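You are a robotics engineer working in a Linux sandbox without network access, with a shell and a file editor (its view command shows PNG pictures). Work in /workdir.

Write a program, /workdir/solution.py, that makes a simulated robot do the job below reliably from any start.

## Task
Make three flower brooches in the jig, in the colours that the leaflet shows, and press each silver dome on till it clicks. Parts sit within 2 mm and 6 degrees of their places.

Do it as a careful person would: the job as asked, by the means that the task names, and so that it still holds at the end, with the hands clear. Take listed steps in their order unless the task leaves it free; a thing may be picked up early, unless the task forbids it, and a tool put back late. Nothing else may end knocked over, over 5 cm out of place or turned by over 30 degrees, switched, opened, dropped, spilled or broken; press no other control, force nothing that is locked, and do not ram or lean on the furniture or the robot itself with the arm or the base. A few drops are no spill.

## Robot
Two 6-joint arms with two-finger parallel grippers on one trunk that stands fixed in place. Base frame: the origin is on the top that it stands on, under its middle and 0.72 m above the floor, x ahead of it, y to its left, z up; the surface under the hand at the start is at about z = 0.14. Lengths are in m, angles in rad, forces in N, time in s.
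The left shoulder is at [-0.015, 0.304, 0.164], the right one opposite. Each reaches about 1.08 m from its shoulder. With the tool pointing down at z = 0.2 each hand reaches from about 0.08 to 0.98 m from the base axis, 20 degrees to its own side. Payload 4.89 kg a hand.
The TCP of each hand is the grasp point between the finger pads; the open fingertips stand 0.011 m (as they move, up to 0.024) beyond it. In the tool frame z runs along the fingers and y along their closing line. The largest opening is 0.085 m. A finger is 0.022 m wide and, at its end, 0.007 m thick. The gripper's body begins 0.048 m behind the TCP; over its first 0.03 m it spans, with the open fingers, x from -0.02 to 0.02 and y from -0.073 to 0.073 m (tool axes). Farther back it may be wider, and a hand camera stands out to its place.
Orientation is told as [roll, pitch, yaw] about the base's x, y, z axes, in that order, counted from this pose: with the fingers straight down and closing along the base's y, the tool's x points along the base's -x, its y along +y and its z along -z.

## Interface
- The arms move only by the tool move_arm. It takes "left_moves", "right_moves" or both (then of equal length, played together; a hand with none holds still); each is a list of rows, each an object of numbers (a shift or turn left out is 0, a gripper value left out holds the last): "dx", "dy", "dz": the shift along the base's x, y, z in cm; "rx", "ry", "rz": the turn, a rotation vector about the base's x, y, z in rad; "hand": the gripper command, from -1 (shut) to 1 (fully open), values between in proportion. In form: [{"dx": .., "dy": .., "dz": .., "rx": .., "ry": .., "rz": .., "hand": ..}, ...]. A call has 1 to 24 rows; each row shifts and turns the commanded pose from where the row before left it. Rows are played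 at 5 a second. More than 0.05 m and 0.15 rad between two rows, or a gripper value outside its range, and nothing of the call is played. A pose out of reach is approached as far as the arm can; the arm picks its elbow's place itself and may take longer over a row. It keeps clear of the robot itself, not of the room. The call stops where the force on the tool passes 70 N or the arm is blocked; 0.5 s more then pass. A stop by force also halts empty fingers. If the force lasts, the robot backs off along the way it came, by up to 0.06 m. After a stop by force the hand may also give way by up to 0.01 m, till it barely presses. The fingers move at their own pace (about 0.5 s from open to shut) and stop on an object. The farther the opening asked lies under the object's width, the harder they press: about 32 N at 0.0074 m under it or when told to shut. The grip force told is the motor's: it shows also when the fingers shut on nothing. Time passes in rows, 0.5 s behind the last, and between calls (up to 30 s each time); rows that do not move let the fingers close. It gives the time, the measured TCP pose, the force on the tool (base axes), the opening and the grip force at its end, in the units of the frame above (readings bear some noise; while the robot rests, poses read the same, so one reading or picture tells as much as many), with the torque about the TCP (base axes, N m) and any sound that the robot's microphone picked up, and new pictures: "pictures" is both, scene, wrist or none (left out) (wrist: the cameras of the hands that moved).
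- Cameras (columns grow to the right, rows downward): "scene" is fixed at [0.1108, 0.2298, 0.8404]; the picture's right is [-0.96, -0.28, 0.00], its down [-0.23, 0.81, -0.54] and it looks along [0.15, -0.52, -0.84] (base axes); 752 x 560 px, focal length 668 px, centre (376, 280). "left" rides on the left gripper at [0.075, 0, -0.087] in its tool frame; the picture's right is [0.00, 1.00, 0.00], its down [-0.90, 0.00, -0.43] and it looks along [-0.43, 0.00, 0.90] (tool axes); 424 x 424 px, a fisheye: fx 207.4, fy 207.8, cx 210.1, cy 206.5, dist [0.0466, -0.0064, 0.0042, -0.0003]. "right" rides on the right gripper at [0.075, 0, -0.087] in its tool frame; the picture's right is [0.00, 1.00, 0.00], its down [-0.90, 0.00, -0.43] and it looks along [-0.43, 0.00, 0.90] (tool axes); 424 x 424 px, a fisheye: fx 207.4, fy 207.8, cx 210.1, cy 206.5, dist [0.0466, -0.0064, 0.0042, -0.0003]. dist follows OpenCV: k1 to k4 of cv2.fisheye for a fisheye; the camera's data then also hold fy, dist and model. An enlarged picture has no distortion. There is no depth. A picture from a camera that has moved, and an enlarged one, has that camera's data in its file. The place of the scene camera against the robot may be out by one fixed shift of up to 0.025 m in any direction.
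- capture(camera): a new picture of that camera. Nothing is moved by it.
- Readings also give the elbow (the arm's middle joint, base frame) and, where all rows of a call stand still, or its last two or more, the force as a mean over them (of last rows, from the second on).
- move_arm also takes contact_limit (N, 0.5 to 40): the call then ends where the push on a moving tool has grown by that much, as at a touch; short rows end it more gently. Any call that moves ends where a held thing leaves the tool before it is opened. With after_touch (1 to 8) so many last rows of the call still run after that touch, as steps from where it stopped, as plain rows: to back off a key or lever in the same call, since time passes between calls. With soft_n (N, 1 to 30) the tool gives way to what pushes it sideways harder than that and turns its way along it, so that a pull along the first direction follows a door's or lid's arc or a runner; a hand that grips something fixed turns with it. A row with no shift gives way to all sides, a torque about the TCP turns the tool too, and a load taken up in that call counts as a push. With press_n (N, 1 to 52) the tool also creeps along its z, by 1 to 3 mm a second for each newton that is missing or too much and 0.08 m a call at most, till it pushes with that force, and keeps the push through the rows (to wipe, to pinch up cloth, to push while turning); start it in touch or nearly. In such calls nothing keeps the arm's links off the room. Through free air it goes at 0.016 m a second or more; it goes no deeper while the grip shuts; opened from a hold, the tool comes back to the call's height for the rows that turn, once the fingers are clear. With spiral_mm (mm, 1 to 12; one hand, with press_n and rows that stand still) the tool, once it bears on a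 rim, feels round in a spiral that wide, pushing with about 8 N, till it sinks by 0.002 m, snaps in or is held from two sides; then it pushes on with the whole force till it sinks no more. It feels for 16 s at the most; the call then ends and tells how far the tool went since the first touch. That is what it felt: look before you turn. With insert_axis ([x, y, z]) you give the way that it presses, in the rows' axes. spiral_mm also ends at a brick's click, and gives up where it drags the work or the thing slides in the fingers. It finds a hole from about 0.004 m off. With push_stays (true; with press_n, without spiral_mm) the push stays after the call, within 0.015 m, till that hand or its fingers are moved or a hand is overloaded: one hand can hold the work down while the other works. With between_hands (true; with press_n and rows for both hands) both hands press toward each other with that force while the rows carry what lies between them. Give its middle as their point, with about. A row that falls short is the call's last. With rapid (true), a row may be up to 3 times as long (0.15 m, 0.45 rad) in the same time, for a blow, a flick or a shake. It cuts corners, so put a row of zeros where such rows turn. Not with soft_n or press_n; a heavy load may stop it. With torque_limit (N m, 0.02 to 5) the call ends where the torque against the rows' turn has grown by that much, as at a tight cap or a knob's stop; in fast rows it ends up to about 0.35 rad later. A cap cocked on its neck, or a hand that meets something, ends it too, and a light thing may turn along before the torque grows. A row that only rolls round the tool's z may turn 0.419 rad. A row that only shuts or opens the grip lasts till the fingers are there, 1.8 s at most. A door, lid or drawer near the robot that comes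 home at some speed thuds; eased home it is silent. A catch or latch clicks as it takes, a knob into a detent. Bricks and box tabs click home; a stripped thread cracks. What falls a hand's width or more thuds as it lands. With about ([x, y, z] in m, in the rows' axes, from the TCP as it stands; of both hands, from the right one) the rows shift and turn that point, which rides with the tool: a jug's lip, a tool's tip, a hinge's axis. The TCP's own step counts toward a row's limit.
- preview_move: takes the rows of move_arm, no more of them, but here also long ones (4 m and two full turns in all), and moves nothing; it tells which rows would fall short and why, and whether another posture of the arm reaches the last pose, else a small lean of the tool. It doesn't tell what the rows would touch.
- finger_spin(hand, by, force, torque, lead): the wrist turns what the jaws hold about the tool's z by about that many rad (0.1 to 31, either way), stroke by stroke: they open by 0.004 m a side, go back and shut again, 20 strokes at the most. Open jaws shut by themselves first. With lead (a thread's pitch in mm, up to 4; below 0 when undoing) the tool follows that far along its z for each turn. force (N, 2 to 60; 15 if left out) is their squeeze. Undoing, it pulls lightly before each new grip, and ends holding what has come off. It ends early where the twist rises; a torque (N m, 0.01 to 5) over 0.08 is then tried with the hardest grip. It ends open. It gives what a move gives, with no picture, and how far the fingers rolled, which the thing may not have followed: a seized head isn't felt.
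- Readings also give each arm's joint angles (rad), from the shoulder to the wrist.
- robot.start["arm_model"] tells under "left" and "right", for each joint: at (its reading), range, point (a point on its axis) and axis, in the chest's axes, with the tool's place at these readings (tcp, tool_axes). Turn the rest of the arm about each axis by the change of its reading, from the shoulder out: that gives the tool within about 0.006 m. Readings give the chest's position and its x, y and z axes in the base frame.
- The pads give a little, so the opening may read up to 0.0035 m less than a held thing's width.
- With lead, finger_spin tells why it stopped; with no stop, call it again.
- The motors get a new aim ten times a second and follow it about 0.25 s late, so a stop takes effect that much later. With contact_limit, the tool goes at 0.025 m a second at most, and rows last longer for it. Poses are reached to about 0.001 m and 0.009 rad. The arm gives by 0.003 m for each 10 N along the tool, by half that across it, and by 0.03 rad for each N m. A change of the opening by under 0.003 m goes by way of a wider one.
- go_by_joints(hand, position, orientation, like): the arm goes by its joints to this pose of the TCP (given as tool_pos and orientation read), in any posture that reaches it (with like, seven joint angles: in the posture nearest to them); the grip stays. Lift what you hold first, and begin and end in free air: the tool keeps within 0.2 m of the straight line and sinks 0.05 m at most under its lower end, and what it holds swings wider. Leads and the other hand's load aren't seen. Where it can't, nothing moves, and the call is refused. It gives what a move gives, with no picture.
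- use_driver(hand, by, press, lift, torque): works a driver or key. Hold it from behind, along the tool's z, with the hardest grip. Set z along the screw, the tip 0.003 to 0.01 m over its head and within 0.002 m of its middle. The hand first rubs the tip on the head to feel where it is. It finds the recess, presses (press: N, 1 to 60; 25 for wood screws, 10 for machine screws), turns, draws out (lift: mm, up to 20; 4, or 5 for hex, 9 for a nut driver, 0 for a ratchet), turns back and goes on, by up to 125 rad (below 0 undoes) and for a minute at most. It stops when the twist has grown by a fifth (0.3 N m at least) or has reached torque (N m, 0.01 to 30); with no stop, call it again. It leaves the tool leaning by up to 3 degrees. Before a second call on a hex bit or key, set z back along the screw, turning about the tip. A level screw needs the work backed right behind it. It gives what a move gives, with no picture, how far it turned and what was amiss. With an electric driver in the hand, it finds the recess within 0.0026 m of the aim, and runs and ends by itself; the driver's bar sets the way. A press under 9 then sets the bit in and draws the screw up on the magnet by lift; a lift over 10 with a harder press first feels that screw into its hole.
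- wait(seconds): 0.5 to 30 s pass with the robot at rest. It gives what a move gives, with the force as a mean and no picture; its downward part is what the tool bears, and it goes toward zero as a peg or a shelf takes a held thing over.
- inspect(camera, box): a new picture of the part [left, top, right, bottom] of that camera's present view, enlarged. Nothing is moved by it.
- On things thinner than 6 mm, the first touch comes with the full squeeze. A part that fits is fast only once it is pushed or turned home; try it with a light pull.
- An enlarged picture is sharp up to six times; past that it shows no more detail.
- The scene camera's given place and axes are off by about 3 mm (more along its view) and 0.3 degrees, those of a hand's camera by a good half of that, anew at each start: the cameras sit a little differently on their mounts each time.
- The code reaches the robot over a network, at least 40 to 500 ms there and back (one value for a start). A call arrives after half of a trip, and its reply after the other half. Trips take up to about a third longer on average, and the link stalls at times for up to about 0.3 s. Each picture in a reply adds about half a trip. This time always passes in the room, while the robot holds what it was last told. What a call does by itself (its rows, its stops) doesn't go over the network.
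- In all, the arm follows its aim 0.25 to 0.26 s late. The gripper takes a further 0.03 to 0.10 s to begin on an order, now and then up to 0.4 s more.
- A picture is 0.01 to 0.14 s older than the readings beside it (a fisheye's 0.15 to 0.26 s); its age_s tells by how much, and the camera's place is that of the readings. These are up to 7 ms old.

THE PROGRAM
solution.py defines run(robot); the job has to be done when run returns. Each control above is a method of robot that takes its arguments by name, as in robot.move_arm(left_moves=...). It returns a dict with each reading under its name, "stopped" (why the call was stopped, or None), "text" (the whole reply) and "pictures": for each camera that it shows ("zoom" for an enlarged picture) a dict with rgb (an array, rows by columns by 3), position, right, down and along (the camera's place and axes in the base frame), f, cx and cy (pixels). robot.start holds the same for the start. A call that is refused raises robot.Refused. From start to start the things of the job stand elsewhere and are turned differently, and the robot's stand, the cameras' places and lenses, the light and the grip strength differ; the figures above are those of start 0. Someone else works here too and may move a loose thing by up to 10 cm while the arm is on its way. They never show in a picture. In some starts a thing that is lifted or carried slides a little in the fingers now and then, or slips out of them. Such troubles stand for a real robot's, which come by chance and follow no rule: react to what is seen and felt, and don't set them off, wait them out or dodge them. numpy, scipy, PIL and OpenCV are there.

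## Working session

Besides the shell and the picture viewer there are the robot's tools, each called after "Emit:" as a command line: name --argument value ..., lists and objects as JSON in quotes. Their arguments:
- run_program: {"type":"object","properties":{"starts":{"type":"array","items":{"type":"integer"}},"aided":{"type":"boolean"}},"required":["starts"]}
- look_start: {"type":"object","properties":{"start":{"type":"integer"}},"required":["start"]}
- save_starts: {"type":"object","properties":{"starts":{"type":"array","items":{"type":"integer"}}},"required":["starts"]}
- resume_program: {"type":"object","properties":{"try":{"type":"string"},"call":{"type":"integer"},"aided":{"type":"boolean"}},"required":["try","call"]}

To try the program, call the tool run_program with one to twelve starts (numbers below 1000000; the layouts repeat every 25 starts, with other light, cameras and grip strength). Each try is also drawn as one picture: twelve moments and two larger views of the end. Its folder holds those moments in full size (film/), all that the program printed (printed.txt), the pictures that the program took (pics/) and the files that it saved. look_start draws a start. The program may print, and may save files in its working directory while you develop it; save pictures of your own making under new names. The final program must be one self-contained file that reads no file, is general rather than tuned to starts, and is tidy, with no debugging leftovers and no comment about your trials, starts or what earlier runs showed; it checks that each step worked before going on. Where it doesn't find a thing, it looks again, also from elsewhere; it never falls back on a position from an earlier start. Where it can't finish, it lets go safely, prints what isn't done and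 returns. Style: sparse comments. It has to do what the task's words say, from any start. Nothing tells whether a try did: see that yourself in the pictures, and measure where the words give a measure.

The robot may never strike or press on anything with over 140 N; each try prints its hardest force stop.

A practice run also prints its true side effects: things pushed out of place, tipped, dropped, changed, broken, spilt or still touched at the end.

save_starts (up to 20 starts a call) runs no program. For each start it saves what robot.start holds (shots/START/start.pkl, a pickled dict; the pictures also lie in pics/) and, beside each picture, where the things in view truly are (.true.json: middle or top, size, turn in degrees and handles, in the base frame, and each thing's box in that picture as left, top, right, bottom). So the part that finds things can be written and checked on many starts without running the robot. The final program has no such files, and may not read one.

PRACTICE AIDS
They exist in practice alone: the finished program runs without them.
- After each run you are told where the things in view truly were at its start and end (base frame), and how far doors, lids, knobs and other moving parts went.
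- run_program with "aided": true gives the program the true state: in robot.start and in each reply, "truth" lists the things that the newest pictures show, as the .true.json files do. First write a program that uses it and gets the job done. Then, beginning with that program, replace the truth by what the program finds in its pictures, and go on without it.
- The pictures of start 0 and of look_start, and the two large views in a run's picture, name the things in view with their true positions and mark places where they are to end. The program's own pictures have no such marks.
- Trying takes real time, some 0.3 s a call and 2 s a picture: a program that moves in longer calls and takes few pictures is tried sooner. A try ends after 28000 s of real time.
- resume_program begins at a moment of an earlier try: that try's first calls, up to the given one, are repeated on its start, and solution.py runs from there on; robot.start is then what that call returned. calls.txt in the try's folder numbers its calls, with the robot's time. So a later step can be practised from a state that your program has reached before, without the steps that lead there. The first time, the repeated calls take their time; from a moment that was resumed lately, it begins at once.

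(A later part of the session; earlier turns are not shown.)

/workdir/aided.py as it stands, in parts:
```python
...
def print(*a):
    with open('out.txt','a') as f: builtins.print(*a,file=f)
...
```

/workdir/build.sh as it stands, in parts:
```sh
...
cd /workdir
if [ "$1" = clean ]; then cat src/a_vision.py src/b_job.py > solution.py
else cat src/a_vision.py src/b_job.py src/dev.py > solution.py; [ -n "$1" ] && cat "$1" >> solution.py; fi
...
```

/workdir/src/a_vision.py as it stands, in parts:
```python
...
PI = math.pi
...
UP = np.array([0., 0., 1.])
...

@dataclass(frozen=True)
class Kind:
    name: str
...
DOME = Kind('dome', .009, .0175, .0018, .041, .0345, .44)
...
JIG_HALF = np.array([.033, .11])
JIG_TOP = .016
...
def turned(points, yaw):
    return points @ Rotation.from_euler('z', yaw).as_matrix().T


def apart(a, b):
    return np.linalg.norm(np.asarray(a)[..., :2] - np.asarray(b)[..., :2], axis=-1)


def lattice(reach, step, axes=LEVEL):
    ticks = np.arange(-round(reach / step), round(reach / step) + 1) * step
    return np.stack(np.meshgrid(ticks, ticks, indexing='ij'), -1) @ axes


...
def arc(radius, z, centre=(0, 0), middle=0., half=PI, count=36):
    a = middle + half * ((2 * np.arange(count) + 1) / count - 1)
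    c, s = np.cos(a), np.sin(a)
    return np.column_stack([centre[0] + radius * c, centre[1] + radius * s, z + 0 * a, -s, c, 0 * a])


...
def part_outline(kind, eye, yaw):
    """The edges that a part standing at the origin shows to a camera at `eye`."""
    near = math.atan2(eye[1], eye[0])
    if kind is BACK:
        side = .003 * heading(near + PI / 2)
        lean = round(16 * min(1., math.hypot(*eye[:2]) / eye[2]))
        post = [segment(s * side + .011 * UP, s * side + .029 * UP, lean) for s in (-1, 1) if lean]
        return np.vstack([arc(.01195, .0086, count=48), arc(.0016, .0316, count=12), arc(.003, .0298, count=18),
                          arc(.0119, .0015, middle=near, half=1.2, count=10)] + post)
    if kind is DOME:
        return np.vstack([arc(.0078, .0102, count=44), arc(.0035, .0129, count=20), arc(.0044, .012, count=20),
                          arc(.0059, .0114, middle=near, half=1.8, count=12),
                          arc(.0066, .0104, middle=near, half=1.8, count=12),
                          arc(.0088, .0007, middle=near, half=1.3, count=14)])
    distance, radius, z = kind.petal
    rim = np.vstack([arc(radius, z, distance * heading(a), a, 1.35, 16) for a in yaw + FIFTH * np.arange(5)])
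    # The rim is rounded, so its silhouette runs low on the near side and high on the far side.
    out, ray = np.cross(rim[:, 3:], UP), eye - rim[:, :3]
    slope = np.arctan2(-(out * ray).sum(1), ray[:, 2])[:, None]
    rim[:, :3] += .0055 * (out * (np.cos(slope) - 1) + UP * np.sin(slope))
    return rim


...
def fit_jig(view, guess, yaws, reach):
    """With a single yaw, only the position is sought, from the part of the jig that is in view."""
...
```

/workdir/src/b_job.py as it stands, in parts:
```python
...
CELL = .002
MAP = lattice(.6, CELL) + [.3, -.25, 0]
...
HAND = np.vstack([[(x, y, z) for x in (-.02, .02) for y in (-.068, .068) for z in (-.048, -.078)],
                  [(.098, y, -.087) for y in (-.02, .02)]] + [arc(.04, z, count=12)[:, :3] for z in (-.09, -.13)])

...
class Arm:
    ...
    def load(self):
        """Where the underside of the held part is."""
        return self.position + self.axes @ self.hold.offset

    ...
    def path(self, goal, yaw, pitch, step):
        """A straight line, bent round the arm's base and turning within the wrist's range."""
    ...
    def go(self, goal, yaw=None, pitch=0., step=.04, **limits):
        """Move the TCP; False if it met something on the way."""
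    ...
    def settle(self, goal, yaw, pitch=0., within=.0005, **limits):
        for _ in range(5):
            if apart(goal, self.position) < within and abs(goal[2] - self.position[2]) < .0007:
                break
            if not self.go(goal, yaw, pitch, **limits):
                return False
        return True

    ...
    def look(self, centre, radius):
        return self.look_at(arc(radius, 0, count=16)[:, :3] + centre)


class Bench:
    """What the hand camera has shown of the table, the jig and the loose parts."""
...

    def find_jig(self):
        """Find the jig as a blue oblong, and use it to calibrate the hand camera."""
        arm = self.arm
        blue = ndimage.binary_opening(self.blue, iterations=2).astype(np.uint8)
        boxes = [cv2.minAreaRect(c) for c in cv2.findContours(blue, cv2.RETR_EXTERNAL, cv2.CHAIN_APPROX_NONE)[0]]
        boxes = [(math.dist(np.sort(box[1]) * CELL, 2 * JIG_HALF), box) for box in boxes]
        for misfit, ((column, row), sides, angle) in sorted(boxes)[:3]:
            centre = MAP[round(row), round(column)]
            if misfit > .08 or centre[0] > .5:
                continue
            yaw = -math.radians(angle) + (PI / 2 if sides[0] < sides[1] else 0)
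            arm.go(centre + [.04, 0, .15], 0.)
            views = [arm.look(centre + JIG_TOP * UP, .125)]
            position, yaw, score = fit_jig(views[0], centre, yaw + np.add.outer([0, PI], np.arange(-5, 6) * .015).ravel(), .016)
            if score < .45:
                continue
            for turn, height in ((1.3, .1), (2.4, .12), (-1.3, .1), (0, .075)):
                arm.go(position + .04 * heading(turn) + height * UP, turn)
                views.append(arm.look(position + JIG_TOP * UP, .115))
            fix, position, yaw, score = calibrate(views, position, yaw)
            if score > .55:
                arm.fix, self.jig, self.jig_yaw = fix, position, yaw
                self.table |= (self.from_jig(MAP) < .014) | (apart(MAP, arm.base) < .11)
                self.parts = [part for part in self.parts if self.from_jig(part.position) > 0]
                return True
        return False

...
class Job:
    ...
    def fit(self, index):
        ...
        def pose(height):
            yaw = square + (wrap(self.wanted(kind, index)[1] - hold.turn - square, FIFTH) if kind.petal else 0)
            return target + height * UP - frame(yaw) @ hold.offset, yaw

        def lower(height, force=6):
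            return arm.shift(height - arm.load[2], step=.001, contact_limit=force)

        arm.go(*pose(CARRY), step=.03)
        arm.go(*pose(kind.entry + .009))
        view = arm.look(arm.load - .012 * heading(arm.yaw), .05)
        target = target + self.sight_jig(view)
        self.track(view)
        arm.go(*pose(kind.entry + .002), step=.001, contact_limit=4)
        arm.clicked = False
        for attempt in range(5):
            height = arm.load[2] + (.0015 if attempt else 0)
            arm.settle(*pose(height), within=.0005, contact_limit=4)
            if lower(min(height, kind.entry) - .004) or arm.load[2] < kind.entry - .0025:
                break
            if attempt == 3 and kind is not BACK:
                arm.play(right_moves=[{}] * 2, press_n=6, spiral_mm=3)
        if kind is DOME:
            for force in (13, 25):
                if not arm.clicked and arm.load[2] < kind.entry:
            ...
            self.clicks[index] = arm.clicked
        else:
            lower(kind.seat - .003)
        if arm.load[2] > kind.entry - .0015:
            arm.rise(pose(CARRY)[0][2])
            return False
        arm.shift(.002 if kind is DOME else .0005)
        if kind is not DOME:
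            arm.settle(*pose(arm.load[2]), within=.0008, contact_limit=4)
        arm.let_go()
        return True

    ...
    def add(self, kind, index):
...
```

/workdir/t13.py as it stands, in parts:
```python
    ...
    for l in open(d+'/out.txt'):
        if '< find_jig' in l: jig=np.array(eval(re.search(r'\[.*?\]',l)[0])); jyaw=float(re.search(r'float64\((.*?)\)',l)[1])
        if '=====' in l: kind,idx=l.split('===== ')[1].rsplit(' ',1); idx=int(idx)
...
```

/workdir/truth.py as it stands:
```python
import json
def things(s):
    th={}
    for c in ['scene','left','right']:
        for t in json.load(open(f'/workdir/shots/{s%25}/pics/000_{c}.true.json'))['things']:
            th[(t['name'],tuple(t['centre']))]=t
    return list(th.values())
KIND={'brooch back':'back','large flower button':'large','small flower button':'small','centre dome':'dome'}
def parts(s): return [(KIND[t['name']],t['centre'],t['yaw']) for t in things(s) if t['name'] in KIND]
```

View /workdir/v/a.png

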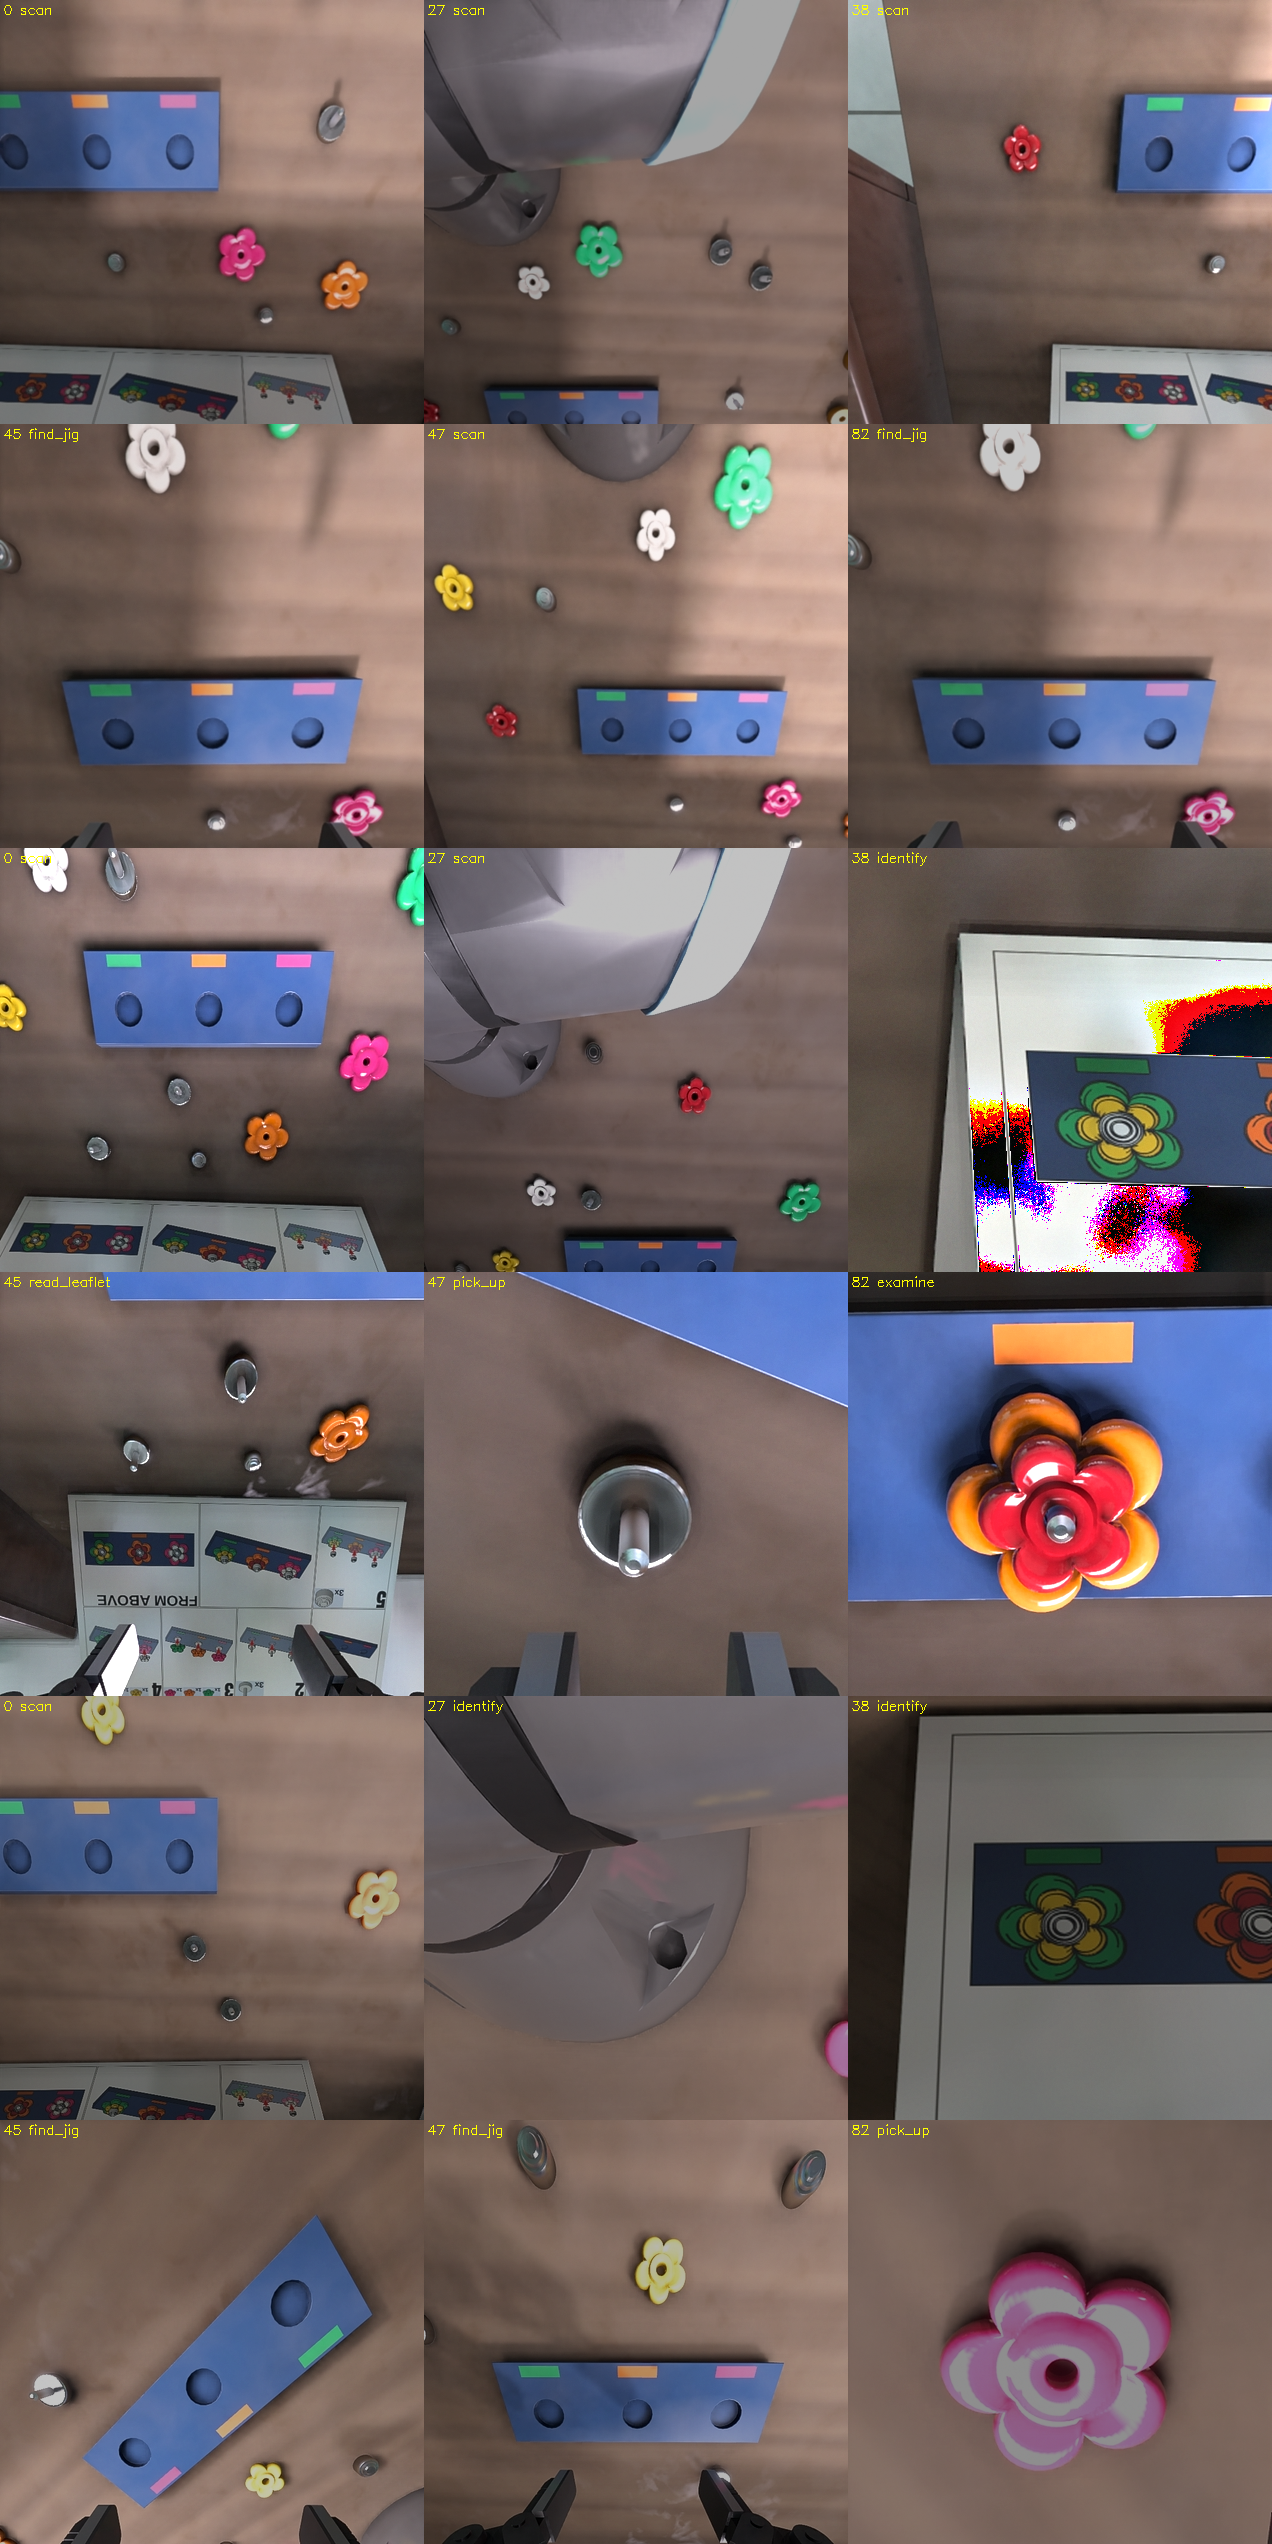

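```bash
cd /workdir && grep -v "  id " runs/016_start10/out.txt | awk '$1>110 && $1<395' | cut -c1-190 | grep -v "preview"
```

```text
 116.6 c113 < seize (False, [348.6, -408.8, 34.8], 0.0222, '')
 118.6 c114 < pick_up FAIL
 118.6 c114 > pick_up ('back', '', [348.9, -408.4, 0.0], 'd0.289')
 125.4 c119   fit pick_up #54 back  s0.04 at [336.8, -398.0, 0.0] d [-12.1, 10.4, 0.0] 
 128.3 c121 > scan ([348.9, -408.4], 0.2)
 129.7 c124 < pick_up FAIL
 129.7 c124 > pick_up ('back', '', [105.8, -121.7, 0.0], 'd0.302')
 139.2 c129   fit pick_up #57 back  s0.57 at [103.9, -121.2, 0.0] d [-1.9, 0.5, 0.0] 
 139.2 c129 > seize (81, 0, [103.9, -121.2, 35.1], 'crowd 0.00')
 145.7 c134   fit seize #58 back  s0.36 at [103.1, -121.1, 0.0] d [-0.8, 0.1, 0.0] 
 145.7 c134 < seize (True, [103.9, -121.4, 34.9], 0.0058, [-0.2, 0.0, 34.9])
 148.2 c136 > fit 
 152.0 c139   jig [-0.4, -0.3] s0.56
 155.0 c142     ! <genexpr> [332.7, -204.2, 50.8] [-0.2, -0.2, 0.3] 0.0058 []
 157.5 c144     ! <genexpr> [333.7, -203.7, 50.5] [0.3, -1.0, 0.4] 0.0058 []
 161.7 c148     ! <genexpr> [334.1, -204.3, 49.7] [0.6, -0.2, 0.3] 0.0058 []
 165.1 c151     ! <genexpr> [334.0, -204.2, 50.2] [-0.4, -0.1, 0.3] 0.0058 []
 169.3 c155     ! <genexpr> [332.8, -204.3, 50.8] [-0.8, 0.4, 0.1] 0.0058 []
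 170.7 c156     ! <genexpr> [332.9, -204.3, 50.8] [0.5, 0.8, 0.6] 0.0058 []
 173.0 c157 < fit FAIL
 173.0 c157 > set_down 
 177.9 c160     ! <genexpr> [190.7, -120.8, 34.6] [-0.4, 0.0, 0.6] 0.0058 []
 180.6 c160   let go at [190.7, -120.5, -0.3] [-0.4, 0.0, 0.6]
 183.0 c162 > pick_up ('back', '', [190.7, -120.5, -0.0], 'd0.327')
 185.2 c166   fit pick_up #60 back  s0.58 at [190.3, -120.1, 0.0] d [-0.4, 0.4, 0.0] 
 185.2 c166 > seize (66, 0, [190.3, -120.1, 35.1], 'crowd 0.00')
 192.5 c172   fit seize #61 back  s0.36 at [189.8, -120.2, 0.0] d [-0.5, -0.1, 0.0] 
 192.5 c172 < seize (True, [190.7, -120.0, 35.3], 0.0058, [0.4, 0.0, 35.3])
 193.9 c173 > fit 
 197.3 c176   jig [0.0, -0.2] s0.59
 203.8 c183     ! <genexpr> [333.2, -202.9, 51.1] [0.3, 0.2, -0.1] 0.0058 []
 205.9 c185     ! <genexpr> [335.0, -204.1, 50.3] [0.4, 0.2, 0.8] 0.0058 []
 209.4 c188     ! <genexpr> [335.0, -204.2, 49.8] [0.4, 0.0, -0.5] 0.0058 []
 211.7 c190     ! <genexpr> [334.0, -203.5, 51.2] [0.2, 0.0, -0.3] 0.0058 []
 215.4 c194     ! <genexpr> [334.7, -203.8, 50.7] [0.0, -0.5, -0.2] 0.0058 []
 217.1 c195     ! <genexpr> [334.9, -204.1, 50.4] [-0.3, 0.2, 0.6] 0.0058 []
 219.5 c196 < fit FAIL
 219.5 c196 > set_down 
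 224.6 c199     ! <genexpr> [190.0, -119.8, 35.3] [0.7, 0.6, 0.1] 0.0058 []
 227.3 c199   let go at [189.9, -120.4, 0.0] [0.7, 0.6, 0.1]
 229.5 c201 > pick_up ('back', '', [189.9, -120.4, 0.0], 'd0.327')
 231.3 c205   fit pick_up #63 back  s0.59 at [189.0, -120.6, 0.0] d [-0.9, -0.2, 0.0] 
 231.3 c205 > seize (67, 0, [189.0, -120.6, 35.1], 'crowd 0.00')
 237.6 c210   fit seize #64 back  s0.37 at [188.7, -120.2, 0.0] d [-0.3, 0.4, 0.0] 
 237.6 c210 < seize (True, [189.4, -120.3, 35.5], 0.0062, [0.1, 0.0, 35.5])
 239.1 c211 > fit 
 242.5 c214   jig [0.3, 0.0] s0.60
 251.2 c222     ! <genexpr> [335.1, -204.4, 45.7] [0.2, -1.3, 0.3] 0.0062 []
 253.6 c224     ! go [335.0, -204.4, 46.0] [-0.3, -1.2, -0.9] 0.0062 []
 254.6 c224   let go at [334.8, -204.4, 10.5] [-0.3, -1.2, -0.9]
 255.9 c225 > sits 
 258.0 c228   jig [-0.2, -0.6] s0.79
 258.0 c228   fit sits #66 back  s0.67 at [333.2, -203.6, 10.0] d [-0.4, 0.6, 0.0] 
 258.0 c228 > add ===== back 2
 258.0 c228 > pick_up ('back', '', [335.5, -478.2, 0.0], 'd0.282')
 266.2 c233   fit pick_up #67 back  s0.58 at [336.2, -478.8, 0.0] d [0.7, -0.6, 0.0] 
 266.2 c233 > seize (-72, 0, [336.2, -478.8, 35.1], 'crowd 0.65')
 268.7 c235     ! go [336.0, -479.5, 56.5] [-0.3, 2.0, -0.6] 0.022 []
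 270.2 c235 < seize (False, [336.0, -479.5, 56.5], 0.022, '')
 272.1 c236 < pick_up FAIL
 272.1 c236 > pick_up ('back', '', [336.2, -478.8, 0.0], 'd0.282')
 278.9 c241   fit pick_up #68 back  s0.59 at [336.1, -478.5, 0.0] d [-0.1, 0.3, 0.0] 
 278.9 c241 > seize (-102, 0, [336.1, -478.5, 35.1], 'crowd 0.65')
 281.4 c243     ! go [335.6, -479.5, 56.5] [-0.1, 0.3, 0.8] 0.022 []
 282.9 c243 < seize (False, [335.6, -479.5, 56.5], 0.022, '')
 284.7 c244 < pick_up FAIL
 284.7 c244 > pick_up ('back', '', [336.1, -478.5, 0.0], 'd0.282')
 291.5 c249   fit pick_up #69 back  s0.58 at [336.1, -478.6, 0.0] d [0.0, -0.1, 0.0] 
 291.5 c249 > seize (-72, 0, [336.1, -478.6, 35.1], 'crowd 0.65')
 294.0 c251     ! go [335.2, -478.5, 56.7] [0.3, 0.3, -0.4] 0.022 []
 295.5 c251 < seize (False, [335.2, -478.5, 56.7], 0.022, '')
 297.3 c252 < pick_up FAIL
 297.3 c252 > pick_up ('back', '', [336.1, -478.6, 0.0], 'd0.282')
 304.2 c257   fit pick_up #70 back  s0.60 at [336.2, -478.5, 0.0] d [0.1, 0.1, 0.0] 
 304.2 c257 > seize (-102, 0, [336.2, -478.5, 35.1], 'crowd 0.65')
 306.7 c259     ! go [335.5, -478.7, 56.4] [0.0, -0.2, 0.7] 0.022 []
 308.2 c259 < seize (False, [335.5, -478.7, 56.4], 0.022, '')
 310.0 c260 < pick_up FAIL
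 310.0 c260 > pick_up ('back', '', [336.2, -478.5, 0.0], 'd0.282')
 321.1 c265   fit pick_up #71 back  s0.63 at [336.4, -478.5, 0.0] d [0.2, 0.0, 0.0] 
 321.1 c265 > seize (58, 35, [338.2, -475.5, 37.0], 'crowd 0.03')
 327.8 c270   fit seize #72 back  s0.20 at [336.5, -478.4, 0.0] d [0.1, 0.1, 0.0] 
 327.8 c270 < seize (True, [338.7, -476.1, 37.3], 0.0059, [-18.7, 0.0, 32.4])
 329.4 c271 > set_down 
 333.8 c274     ! <genexpr> [362.1, -438.7, 37.2] [-1.2, 0.9, 0.5] 0.0059 []
 336.6 c274   let go at [359.0, -439.5, -0.1] [-1.2, 0.9, 0.5]
 339.0 c276 > pick_up ('back', '', [359.0, -439.5, -0.0], 'd0.300')
 346.3 c281   fit pick_up #73 back  s0.67 at [357.8, -438.3, 0.0] d [-1.2, 1.2, 0.0] 
 346.3 c281 > seize (-4, 0, [357.8, -438.3, 35.1], 'crowd 0.00')
 352.6 c286   fit seize #74 back  s0.37 at [358.2, -436.9, 0.0] d [0.4, 1.4, 0.0] 
 352.6 c286 < seize (True, [358.0, -438.0, 35.5], 0.006, [0.2, 0.0, 35.5])
 355.1 c288 > fit 
 358.4 c291   jig [0.2, 0.4] s0.59
 364.5 c298     ! <genexpr> [334.0, -129.4, 50.0] [1.1, -0.6, -0.1] 0.006 []
 369.8 c303     ! <genexpr> [334.8, -128.6, 50.7] [0.7, -0.2, 0.1] 0.006 []
 373.6 c307     ! <genexpr> [334.6, -128.9, 50.2] [0.1, -0.1, 1.2] 0.006 []
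 379.2 c313     ! <genexpr> [335.0, -128.1, 51.0] [0.0, -0.7, 0.5] 0.006 []
 381.7 c315     ! <genexpr> [335.1, -128.6, 50.8] [-0.3, -0.3, -0.7] 0.006 []
 383.4 c316     ! <genexpr> [335.1, -128.6, 50.8] [-0.2, 0.2, 0.4] 0.006 []
 385.8 c317 < fit FAIL
 385.8 c317 > set_down 
 390.8 c320     ! <genexpr> [190.3, -121.7, 35.3] [-0.3, 0.2, 0.8] 0.006 []
 393.6 c320   let go at [190.3, -121.7, -0.2] [-0.3, 0.2, 0.8]
```

```bash
cd /workdir && grep -v "  id " runs/016_start22/out.txt | awk '($1>205 && $1<235) || ($1>340 && $1<365) || ($1>445 && $1<520)' | cut -c1-190 | grep -v "preview"
```

```text
 208.0 c166   fit pick_up #65 large flower green s0.78 at [199.4, -93.9, 0.0] d [-0.5, -1.5, 0.0] yaw 2.6
 208.0 c166 > seize (435, 0, [200.8, -94.3, 22.0], 'crowd 0.00')
 216.4 c171 < seize (False, [201.3, -94.4, 22.7], 0.0646, '')
 218.6 c172 < pick_up FAIL
 218.6 c172 > pick_up ('large flower', 'green', [199.4, -93.9, 0.0], 'd0.355')
 226.2 c177   fit pick_up #66 large flower orange s0.06 at [210.8, -88.7, 0.0] d [11.4, 5.2, 0.0] yaw -25.6
 229.3 c179 > scan ([199.4, -93.9], 0.2)
 231.3 c184 < pick_up FAIL
 231.3 c184 > pick_up ('large flower', 'green', [286.5, -63.1, 0.0], 'd0.423')
 342.7 c251     ! <genexpr> [189.8, -161.3, 23.9] [0.3, 0.6, -0.1] 0.0498 []
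 345.7 c251   let go at [189.4, -160.4, -0.1] [0.3, 0.6, -0.1]
 348.4 c253 > pick_up ('large flower', 'pink', [189.4, -160.4, -0.0], 'd0.290')
 352.2 c257   fit pick_up #81 large flower pink s0.77 at [190.4, -160.3, 0.0] d [1.0, 0.1, 0.0] yaw -17.4
 353.7 c258 < pick_up FAIL
 353.7 c258 > pick_up ('large flower', 'pink', [190.4, -160.3, 0.0], 'd0.291')
 356.2 c262   fit pick_up #82 large flower pink s0.77 at [190.5, -160.4, 0.0] d [0.1, -0.1, 0.0] yaw -17.4
 356.2 c262 > seize (415, 0, [191.7, -161.2, 22.0], 'crowd 0.00')
 363.5 c267   fit seize #83 large flower pink s0.74 at [190.6, -160.7, 0.0] d [0.1, -0.3, 0.0] yaw -17.4
 363.5 c267 < seize (True, [191.0, -161.6, 21.6], 0.0474, [-0.5, 0.8, 21.6])
 453.0 c328   fit pick_up #92 small flower red s0.81 at [372.3, -634.2, 0.0] d [-0.4, -1.1, 0.0] yaw -8.3
 453.0 c328 > seize (280, 0, [371.3, -634.4, 23.9], 'crowd 1.80')
 453.0 c329     ! go [370.6, -634.2, 56.2] [0.5, -0.6, 0.4] 0.05 []
 456.1 c329 < seize (False, [370.6, -634.2, 56.2], 0.05, '')
 458.1 c330 < pick_up FAIL
 458.1 c330 > pick_up ('small flower', 'red', [372.3, -634.2, 0.0], 'd0.379')
 464.7 c335   fit pick_up #93 small flower red s0.80 at [372.4, -634.0, 0.0] d [0.1, 0.2, 0.0] yaw -8.3
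 464.7 c335 > seize (280, 0, [371.4, -634.2, 23.9], 'crowd 1.80')
 464.7 c336     ! go [372.0, -634.7, 56.7] [0.1, -0.5, 0.0] 0.05 []
 468.1 c336 < seize (False, [372.0, -634.7, 56.7], 0.05, '')
 470.1 c337 < pick_up FAIL
 470.1 c337 > pick_up ('small flower', 'red', [372.4, -634.0, 0.0], 'd0.379')
 481.3 c342   fit pick_up #94 small flower red s0.80 at [372.5, -633.9, 0.0] d [0.1, 0.1, 0.0] yaw -8.3
 481.3 c342 > seize (46, 45, [380.7, -625.5, 24.9], 'crowd 0.39')
 490.4 c348   fit seize #95 small flower red s0.72 at [372.1, -634.7, 0.0] d [-0.4, -0.8, 0.0] yaw -8.3
 490.4 c348 < seize (True, [380.8, -625.0, 25.1], 0.0348, [-8.6, -0.4, 26.9])
 492.4 c349 > set_down 
 497.4 c352     ! <genexpr> [352.6, -541.9, 26.2] [-0.3, 0.7, 0.9] 0.0333 []
 500.0 c352   let go at [339.7, -540.9, 1.1] [-0.3, 0.7, 0.9]
 502.6 c354 > pick_up ('small flower', 'red', [339.7, -540.9, 0.0], 'd0.305')
 506.5 c358   fit pick_up #96 small flower red s0.80 at [340.3, -540.4, 0.0] d [0.6, 0.5, 0.0] yaw -3.7
 508.0 c359 < pick_up FAIL
 508.0 c359 > pick_up ('small flower', 'red', [340.3, -540.4, 0.0], 'd0.305')
 510.9 c363   fit pick_up #97 small flower red s0.80 at [340.3, -540.2, 0.0] d [0.0, 0.2, 0.0] yaw -4.6
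 510.9 c363 > seize (319, 0, [340.9, -539.4, 23.9], 'crowd 0.00')
 518.1 c368   fit seize #98 small flower red s0.64 at [339.7, -540.5, 0.0] d [-0.6, -0.3, 0.0] yaw -4.6
 518.1 c368 < seize (True, [340.9, -540.0, 24.1], 0.0333, [0.6, -1.2, 24.1])
 519.9 c369 > fit 
```

```bash
cd /workdir && for f in runs/*/out.txt; do grep -B4 -A6 "LOST" $f | grep -v "  id " | cut -c1-170 | sed "s|^|$(echo $f | cut -d/ -f2) |"; done | head -90
```

```text
015_start16  720.5 c527   fit seize #95 small flower yellow s0.66 at [198.1, -300.0, 0.0] d [0.3, -0.4, 0.0] yaw -21.2
015_start16  720.5 c527 < seize (True, [196.3, -303.1, 26.5], 0.0347, [-14.4, -0.6, 22.5])
015_start16  724.3 c529 > set_down 
015_start16  724.3 c530     ! go [346.0, -440.0, 79.9] [-0.2, 0.0, 0.3] 0.0257 ['stopped in row 8 (right hand): the held thing left the tool; the commanded pose is now the measured o
015_start16  727.6 c530 < set_down LOST [346.0, -440.0, 79.9]
015_start16  730.0 c532 > scan ([346.0, -440.0], 0.2)
015_start16  733.3 c537 > pick_up ('small flower', 'yellow', [349.9, -423.4, 0.0], 'd0.290')
015_start16  738.0 c541   fit pick_up #99 small flower yellow s0.74 at [348.6, -424.6, 0.0] d [-1.3, -1.2, 0.0] yaw 24.0
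015_start16  738.0 c541 > seize (348, 0, [348.8, -423.6, 23.9], 'crowd 0.00')
015_start17  272.4 c174   fit pick_up #64 back  s0.66 at [104.6, -277.6, 0.0] d [-1.6, -1.3, 0.0] 
015_start17  272.4 c174 > seize (52, 35, [105.7, -276.2, 37.0], 'crowd 0.03')
015_start17  281.1 c179   fit seize #65 back  s0.22 at [103.8, -277.4, 0.0] d [-0.8, 0.2, 0.0] 
015_start17  281.1 c179 < seize (True, [105.6, -275.5, 36.6], 0.0055, [-19.1, 0.0, 31.3])
015_start17  283.5 c180 < pick_up LOST [125.8, -250.8, 93.1]
015_start17  286.3 c182 > scan ([125.8, -250.8], 0.2)
015_start17  290.7 c187 > pick_up ('back', '', [117.5, -264.9, 0.0], 'd0.165')
015_start17  298.4 c191   fit pick_up #69 back  s0.70 at [117.0, -264.4, 0.0] d [-0.5, 0.5, 0.0] 
015_start17  298.4 c191 > seize (90, 25, [117.0, -267.2, 37.5], 'crowd 0.00')
015_start20   75.6 c66 > seize (3, 0, [342.9, -404.3, 35.1], 'crowd 0.00')
015_start20   84.1 c72   fit seize #49 back  s0.44 at [342.8, -404.1, 0.0] d [-0.1, 0.2, 0.0] 
015_start20   84.1 c72 < seize (True, [343.0, -403.9, 35.0], 0.0059, [0.2, 0.0, 35.0])
015_start20   86.1 c73 > fit 
015_start20   87.6 c74 < fit LOST [332.1, -331.0, 89.8]
015_start20   88.8 c75 > sits 
015_start20   89.8 c77   jig [0.4, 0.2] s0.83
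015_start20   89.8 c77   fit sits #50 back  s0.38 at [331.8, -330.3, 10.0] d [-0.9, 0.0, 0.0] 
015_start20   89.8 c77 > pinch_post 
015_start20  101.8 c83 < pinch_post False
015_start20  101.8 c83 < sits FAIL
016_start19  162.2 c158   fit pick_up #63 back  s0.65 at [161.5, -130.6, 0.0] d [0.5, -0.6, 0.0] 
016_start19  162.2 c158 > seize (71, 0, [161.5, -130.6, 35.1], 'crowd 0.00')
016_start19  168.5 c163   fit seize #64 back  s0.42 at [162.2, -130.6, 0.0] d [0.7, 0.0, 0.0] 
016_start19  168.5 c163 < seize (True, [161.7, -131.0, 35.5], 0.0057, [-0.2, 0.0, 35.5])
016_start19  169.9 c164 < pick_up LOST [161.6, -131.3, 89.8]
016_start19  172.0 c166 > scan ([161.6, -131.3], 0.2)
016_start19  175.8 c170 > pick_up ('back', '', [175.0, -140.9, 0.0], 'd0.302')
016_start19  180.3 c174   fit pick_up #67 back  s0.65 at [175.2, -140.6, 0.0] d [0.2, 0.3, 0.0] 
016_start19  180.3 c174 > seize (68, 0, [175.2, -140.6, 35.1], 'crowd 0.00')
016_start19  186.7 c179   fit seize #68 back  s0.39 at [175.5, -141.3, 0.0] d [0.3, -0.7, 0.0] 
```

```bash
cd /workdir && grep -h "fit track" runs/01[256]*/out.txt | python -c "
import sys,re,numpy as np
R=[]
for l in sys.stdin:
    d=eval(re.findall(r'\[.*?\]',l)[-1]); s=float(re.search(r' s(\S+) at',l)[1]); R.append((l.split()[5],s,*d))
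for k in ('large','small','dome'):
    A=np.array([r[1:] for r in R if r[0]==k]); print(k,len(A),'score',np.percentile(A[:,0],[0,5,50]).round(2),'dz',np.percentile(A[:,3],[0,2,10,50,90,100]),'dy',np.percentile(A[:,2],[0,2,50,98,100]))
"; grep -h "let go at" runs/01[56]*/out.txt | wc -l
```

```text
large 81 score [0.38 0.58 0.73] dz [-4.6  -3.58 -1.    0.9   1.9   3.  ] dy [-1.9  -1.24  0.    1.58  2.5 ]
small 68 score [0.52 0.55 0.63] dz [-1.5   -1.032 -0.26   1.     1.9    2.6  ] dy [-0.9   -0.866  0.1    1.498  1.6  ]
dome 65 score [0.32 0.36 0.45] dz [-1.2 -0.6 -0.2  1.   2.1  2.6] dy [-1.3   -1.172  0.1    1.3    1.4  ]
341
```

```bash
cd /workdir && grep -l "since the first\|spiral" runs/*/out.txt; grep -h "since the first\|spiral" runs/*/out.txt | cut -c1-300 | head; sed -i "s/if '< find_jig' in l:/if '< find_jig (True' in l:/" t13.py; python t13.py 016 | tail -12; python t13.py "01[56]" >/dev/null
```

```text
runs/012_start1/out.txt
runs/012_start2/out.txt
runs/012_start3/out.txt
runs/015_start22/out.txt
runs/015_start4/out.txt
 135.1 c111     ! fit [335.7, -279.4, 44.8] [-0.1, 0.3, 0.4] 0.0061 ['the right tool went since the first touch: [-0.0002, -0.0005, -0.005]', 'stopped in row 2 (right hand): it sank and bears again, or is held from two sides; the commanded pose is now the measured one']
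 219.5 c175     ! fit [335.4, -129.6, 44.9] [-0.5, -0.3, 1.0] 0.0059 ['the right tool went since the first touch: [-0.0004, 0.0002, -0.0051]', 'stopped in row 2 (right hand): it sank and bears again, or is held from two sides; the commanded pose is now the measured one']
  97.0 c90     ! fit [330.8, -428.6, 49.6] [-0.4, -0.9, -0.1] 0.0057 ['the right tool went since the first touch: [-0.0002, 0.0017, -0.0012]', 'stopped in row 2 (right hand): it sank and bears again, or is held from two sides; the commanded pose is now the measured one']
 233.7 c197     ! fit [334.2, -430.1, 54.8] [0.0, -0.3, 0.8] 0.0479 ['the right tool went since the first touch: [0.0015, 0.0003, -0.0093]', 'stopped in row 2 (right hand): it sank and bears again, or is held from two sides; the commanded pose is now the measured one']
 538.0 c423     ! fit [336.2, -354.6, 61.1] [-1.6, 0.1, 0.5] 0.0176 ['the right tool went since the first touch: [-0.0003, 0.0003, -0.0007]', 'heard: snap', 'stopped in row 2 (right hand): it sank and bears again, or is held from two sides; the commanded pose is now the measured one']
 524.5 c400     ! fit [333.1, -430.6, 45.9] [-1.2, 1.1, 5.6] 0.0478 ['the right tool went since the first touch: [-0.0016, 0.0007, -0.0002]']
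 487.9 c461     ! fit [331.5, -357.5, 41.0] [0.8, 0.9, 1.5] 0.0477 ['the right tool went since the first touch: [-0.003, -0.0015, 0.0001]', 'stopped in row 2 (right hand): it sank and bears again, or is held from two sides; the commanded pose is now the measured one']
start19 0 OK   [ 0.8 -0.3] s0.59 (0.2,-0.2,12) (0.1,-0.2,10) (0.2,-0.2,10)
start19 1 OK   [ 0.6 -0.1] s0.61 (0.3,0.3,15) (0.0,-0.2,11) (0.2,-0.0,10) (0.2,-0.0,10)
start19 2 OK   [0.  0.2] s0.62 (0.2,-0.0,12) (0.7,0.1,10) (0.2,0.1,11)
start21 0 OK   [ 1.2 -0.5] s0.58 (0.6,0.7,13) (0.5,0.9,10) (0.5,0.9,10)
start21 1 OK   [ 0.3 -0.5] s0.60 (0.3,0.3,14) (0.1,-0.6,15) (0.2,-0.2,11) (0.3,-0.2,10) (0.3,-0.2,10)
start21 2 OK   [-1.2 -0.3] s0.62 (-0.1,-0.1,15) (-0.2,0.1,15) (-0.3,-0.5,14) (-1.0,-0.2,12) (-0.1,0.1,10) (-0.1,0.1,10)
start22 0 OK   [-0.5  0.7] s0.61 (0.2,0.0,14) (0.2,-0.2,10) (0.2,-0.2,10)
start22 1 OK   [ 0.  -0.1] s0.60 (-0.5,0.4,13) (-0.3,0.3,10) (-0.6,0.3,10)
start22 2 OK   [-0.1 -0.1] s0.61 (0.1,0.6,13) (-0.0,0.6,10) (-0.0,0.6,10)
start7 0 OK   [ 0.2 -0.4] s0.58 (-0.7,-0.6,12) (-0.8,-0.5,10) (-0.4,-0.1,10)
start7 1 OK   [0.4 0. ] s0.55 (-0.3,0.2,15) (0.2,-0.3,12) (0.3,-0.5,10) (0.3,-0.5,10)
start7 2 OK   [ 0.4 -0.1] s0.58 (0.4,-0.2,15) (-0.1,0.2,15) (-0.0,-0.5,13) (-0.0,-1.2,10) (-0.0,-1.2,10)
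```

View /workdir/v/a.png

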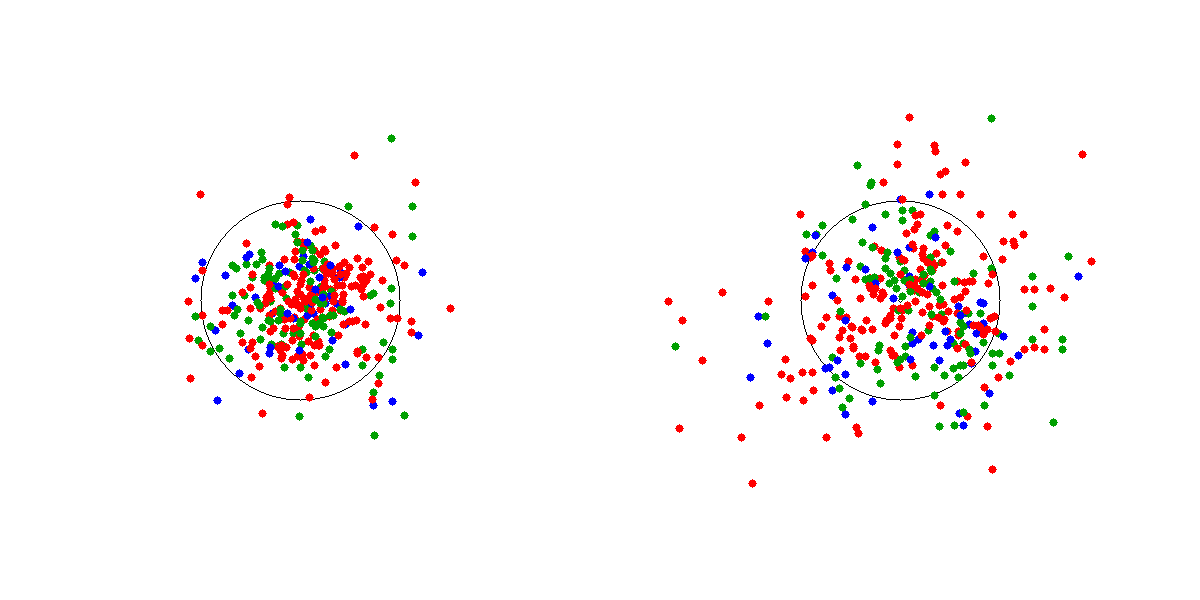

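```bash
cd /workdir && python - <<'E'
import re
p='src/b_job.py'; s=open(p).read()
old=s[s.index("    def find_jig(self):"):s.index("            if score < .45:\n")]
new='''    def blue_oblongs(self):
        """The places and yaws at which the jig's shape best fits what looked blue."""
        yaws, scores = np.radians(np.arange(-90, 90, 3)), []
        for yaw in yaws:
            gap = (np.abs(turned(lattice(.14, CELL), -yaw)[..., :2]) - JIG_HALF).max(-1)
            inner, outer = gap < 0, np.abs(gap - .01) < .01
            scores.append(cv2.filter2D(np.float32(self.blue), -1, inner / inner.sum() - outer / outer.sum()))
        best = np.max(scores, 0) * (MAP[..., 0] < .5)
        peaks = (best == ndimage.maximum_filter(best, 15)) & (best > .35)
        order = np.argsort(-best[peaks])[:3]
        return zip(MAP[peaks][order], yaws[np.argmax(scores, 0)][peaks][order])

    def find_jig(self):
        """Find the jig, and use it to calibrate the hand camera."""
        arm = self.arm
        for centre, yaw in self.blue_oblongs():
            arm.go(centre + [.04, 0, .15], 0.)
            views = [arm.look(centre + JIG_TOP * UP, .125)]
            yaws = yaw + np.add.outer([0, PI], np.arange(-5, 6) * .015).ravel()
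            position, yaw, score = fit_jig(views[0], centre, yaws, .016)
'''
s=s.replace(old,new)
s=s.replace("[arc(.04, z, count=12)[:, :3] for z in (-.09, -.13)])","[arc(.052, z, count=12)[:, :3] for z in (-.08, -.13)])")
s=s.replace('''@dataclass
class Grasp:''','''def next_aim(misses, play=.0007):
    """The likeliest place of a hole, given where a part has met its rim."""
    spots = lattice(3 * play, play / 3).reshape(-1, 3)
    odds = np.exp(-(apart(spots, (0, 0)) / (2 * play)) ** 2)
    for miss in misses:
        odds *= 1 - .9 * np.exp(-(apart(spots, miss) / play) ** 2)
    return spots[odds.argmax()]


@dataclass
class Grasp:''')
old=s[s.index("        for attempt in range(5):\n            height"):s.index("        if kind is DOME:\n            for force")]
new='''        misses = []
        while len(misses) < 10:
            height = arm.load[2] + (.0015 if misses else 0)
            goal, yaw = pose(height)
            arm.settle(goal + next_aim(misses), yaw, contact_limit=4)
            if lower(min(height, kind.entry) - .004) or arm.load[2] < kind.entry - .0025:
                break
            misses.append(arm.load - target)
'''
s=s.replace(old,new)
s=s.replace('''            arm.settle(*pose(arm.load[2]), within=.0008, contact_limit=4)
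''','''            goal, yaw = pose(arm.load[2])
            arm.settle(goal + next_aim(misses), yaw, within=.0008, contact_limit=4)
''')
open(p,'w').write(s)
E
cat src/a_vision.py src/b_job.py > /tmp/sol.py; cat > t17.py <<'E'
import sys,glob,cv2,numpy as np,time,re
sys.path.insert(0,'/tmp'); import sol
for d in sorted(glob.glob('runs/01[256]*')):
    m=cv2.imread(d+'/map.png'); b=sol.Bench(None); b.blue=m[...,0]>0
    t=time.time(); r=list(b.blue_oblongs()); 
    j=re.search(r'< find_jig \(True, (\[.*?\])',open(d+'/out.txt').read())
    print(d,j and j[1],[(np.round(p[:2]*1000).tolist(),round(np.degrees(y))) for p,y in r],round(time.time()-t,1))
M=[]
for i in range(10):
    a=sol.next_aim(M); M.append(a); print(np.round(a[:2]*1000,1),end=' ')
E
python t17.py; python t12.py | tail -20
```

```text
runs/012_start0 [326.2, -255.3, 0.0] [([328.0, -256.0], 0)] 0.9
runs/012_start1 [328.4, -204.8, 0.0] [([328.0, -214.0], 0), ([328.0, -212.0], 0), ([328.0, -210.0], 0)] 0.8
runs/012_start2 [325.9, -355.1, 0.0] [([324.0, -358.0], 0), ([324.0, -356.0], 0)] 0.8
runs/012_start3 [328.0, -354.7, 0.0] [([326.0, -354.0], 0)] 0.9
runs/015_start1 [328.4, -204.9, 0.0] [([334.0, -204.0], 0)] 0.8
runs/015_start11 [326.3, -354.1, 0.0] [([330.0, -356.0], 0), ([330.0, -350.0], 0), ([330.0, -352.0], 0)] 0.8
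runs/015_start12 [326.7, -253.9, 0.0] [([332.0, -260.0], 0)] 0.9
runs/015_start13 [326.8, -255.7, 0.0] [([330.0, -258.0], 0), ([330.0, -256.0], 0), ([330.0, -254.0], 0)] 0.8
runs/015_start14 [326.4, -256.4, 0.0] [([326.0, -256.0], 0), ([326.0, -254.0], 0), ([326.0, -252.0], 0)] 0.8
runs/015_start16 [326.6, -253.8, 0.0] [([328.0, -256.0], 0), ([328.0, -254.0], 0), ([328.0, -252.0], 0)] 0.9
runs/015_start17 [326.8, -355.8, 0.0] [([330.0, -356.0], 0)] 0.8
runs/015_start20 [325.6, -255.5, 0.0] [([326.0, -258.0], 0), ([326.0, -256.0], 0), ([326.0, -254.0], 0)] 0.8
runs/015_start22 [326.6, -356.1, 0.0] [([332.0, -352.0], 0), ([-40.0, 36.0], -90), ([-36.0, 36.0], -90)] 0.9
runs/015_start4 [327.8, -356.0, 0.0] [([334.0, -350.0], 0), ([334.0, -354.0], 0), ([334.0, -352.0], 0)] 0.8
runs/015_start6 [326.7, -256.4, 0.0] [([330.0, -260.0], 0), ([330.0, -258.0], 0), ([330.0, -256.0], 0)] 0.8
runs/015_start8 [326.9, -254.5, 0.0] [([332.0, -260.0], 0), ([332.0, -258.0], 0), ([332.0, -256.0], 0)] 0.9
runs/016_start10 [326.8, -203.6, 0.0] [([332.0, -200.0], 0)] 0.7
runs/016_start12 [327.3, -253.7, 0.0] [([332.0, -260.0], 0), ([332.0, -258.0], 0), ([332.0, -256.0], 0)] 0.8
runs/016_start15 [325.6, -255.8, 0.0] [([330.0, -264.0], 0), ([330.0, -262.0], 0), ([330.0, -260.0], 0)] 1.1
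runs/016_start19 [327.1, -254.4, 0.0] [([328.0, -256.0], 0), ([328.0, -254.0], 0), ([328.0, -252.0], 0)] 1.0
runs/016_start2 None [([326.0, -354.0], 0), ([-46.0, 36.0], -90), ([-40.0, 36.0], -90)] 1.2
runs/016_start21 [327.8, -255.2, 0.0] [([328.0, -258.0], 0), ([328.0, -256.0], 0), ([328.0, -254.0], 0)] 1.0
runs/016_start22 [326.5, -356.1, 0.0] [([326.0, -356.0], 0), ([328.0, -356.0], 0)] 1.1
runs/016_start7 [326.7, -203.8, 0.0] [([328.0, -204.0], 0), ([328.0, -202.0], 0), ([330.0, -202.0], 0)] 1.0
[0. 0.] [-0.7 -0.5] [0.7 0.5] [ 0.7 -0.7] [-0.7  0.7] [-0.2 -1.2] [0.2 1.2] [-1.4  0. ] [1.4 0. ] [-0.7  1.4] syn back [ 0.15  -0.642] edge 0.023 d 0.24 yaw 42 pitch 52 swing 1.62 crowd 0.22 chest 0.085
syn back [ 0.22  -0.642] edge 0.023 d 0.27 yaw 56 pitch 35 swing 1.62 crowd 0.09 chest 0.047
syn back [ 0.29  -0.642] edge 0.023 d 0.32 yaw 66 pitch 35 swing 1.62 crowd 0.39 chest 0.025
syn back [ 0.36  -0.642] edge 0.023 d 0.37 yaw 63 pitch 35 swing 1.45 crowd 0.46 chest 0.015
syn back [ 0.45  -0.642] edge 0.023 d 0.45 yaw 60 pitch 35 swing 1.27 crowd 0.28 chest 0.015
syn small flower [ 0.15  -0.636] edge 0.029 d 0.23 yaw 34 pitch 52 swing 1.46 crowd 2.94 chest 0.083
syn small flower [ 0.22  -0.636] edge 0.029 d 0.27 yaw 54 pitch 35 swing 1.58 crowd 1.10 chest 0.050
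syn small flower [ 0.29  -0.636] edge 0.029 d 0.32 yaw 75 pitch 45 swing 1.76 crowd 0.27 chest 0.036
syn small flower [ 0.36  -0.636] edge 0.029 d 0.37 yaw 95 pitch 35 swing 1.99 crowd 0.01 chest 0.011
syn small flower [ 0.45  -0.636] edge 0.029 d 0.45 yaw 65 pitch 35 swing 1.34 crowd 0.66 chest 0.007
syn large flower [ 0.15  -0.628] edge 0.037 d 0.23 yaw 34 pitch 52 swing 1.45 crowd 1.60 chest 0.089
syn large flower [ 0.22  -0.628] edge 0.037 d 0.26 yaw 54 pitch 35 swing 1.56 crowd 0.27 chest 0.054
syn large flower [ 0.29  -0.628] edge 0.037 d 0.31 yaw 75 pitch 35 swing 1.74 crowd 0.60 chest 0.033
syn large flower [ 0.36  -0.628] edge 0.037 d 0.37 yaw 95 pitch 35 swing 1.97 crowd 0.00 chest 0.018
syn large flower [ 0.45  -0.628] edge 0.037 d 0.44 yaw 65 pitch 35 swing 1.33 crowd 0.30 chest 0.015
syn dome [ 0.15  -0.645] edge 0.020 d 0.24 yaw 42 pitch 52 swing 1.62 crowd 1.98 chest 0.085
syn dome [ 0.22  -0.645] edge 0.020 d 0.28 yaw 55 pitch 45 swing 1.62 crowd 0.58 chest 0.045
syn dome [ 0.29  -0.645] edge 0.020 d 0.32 yaw 56 pitch 45 swing 1.45 crowd 0.58 chest 0.022
syn dome [ 0.36  -0.645] edge 0.020 d 0.38 yaw 63 pitch 45 swing 1.45 crowd 0.51 chest 0.019
syn dome [ 0.45  -0.645] edge 0.020 d 0.45 yaw 80 pitch 45 swing 1.62 crowd 0.33 chest 0.023
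```

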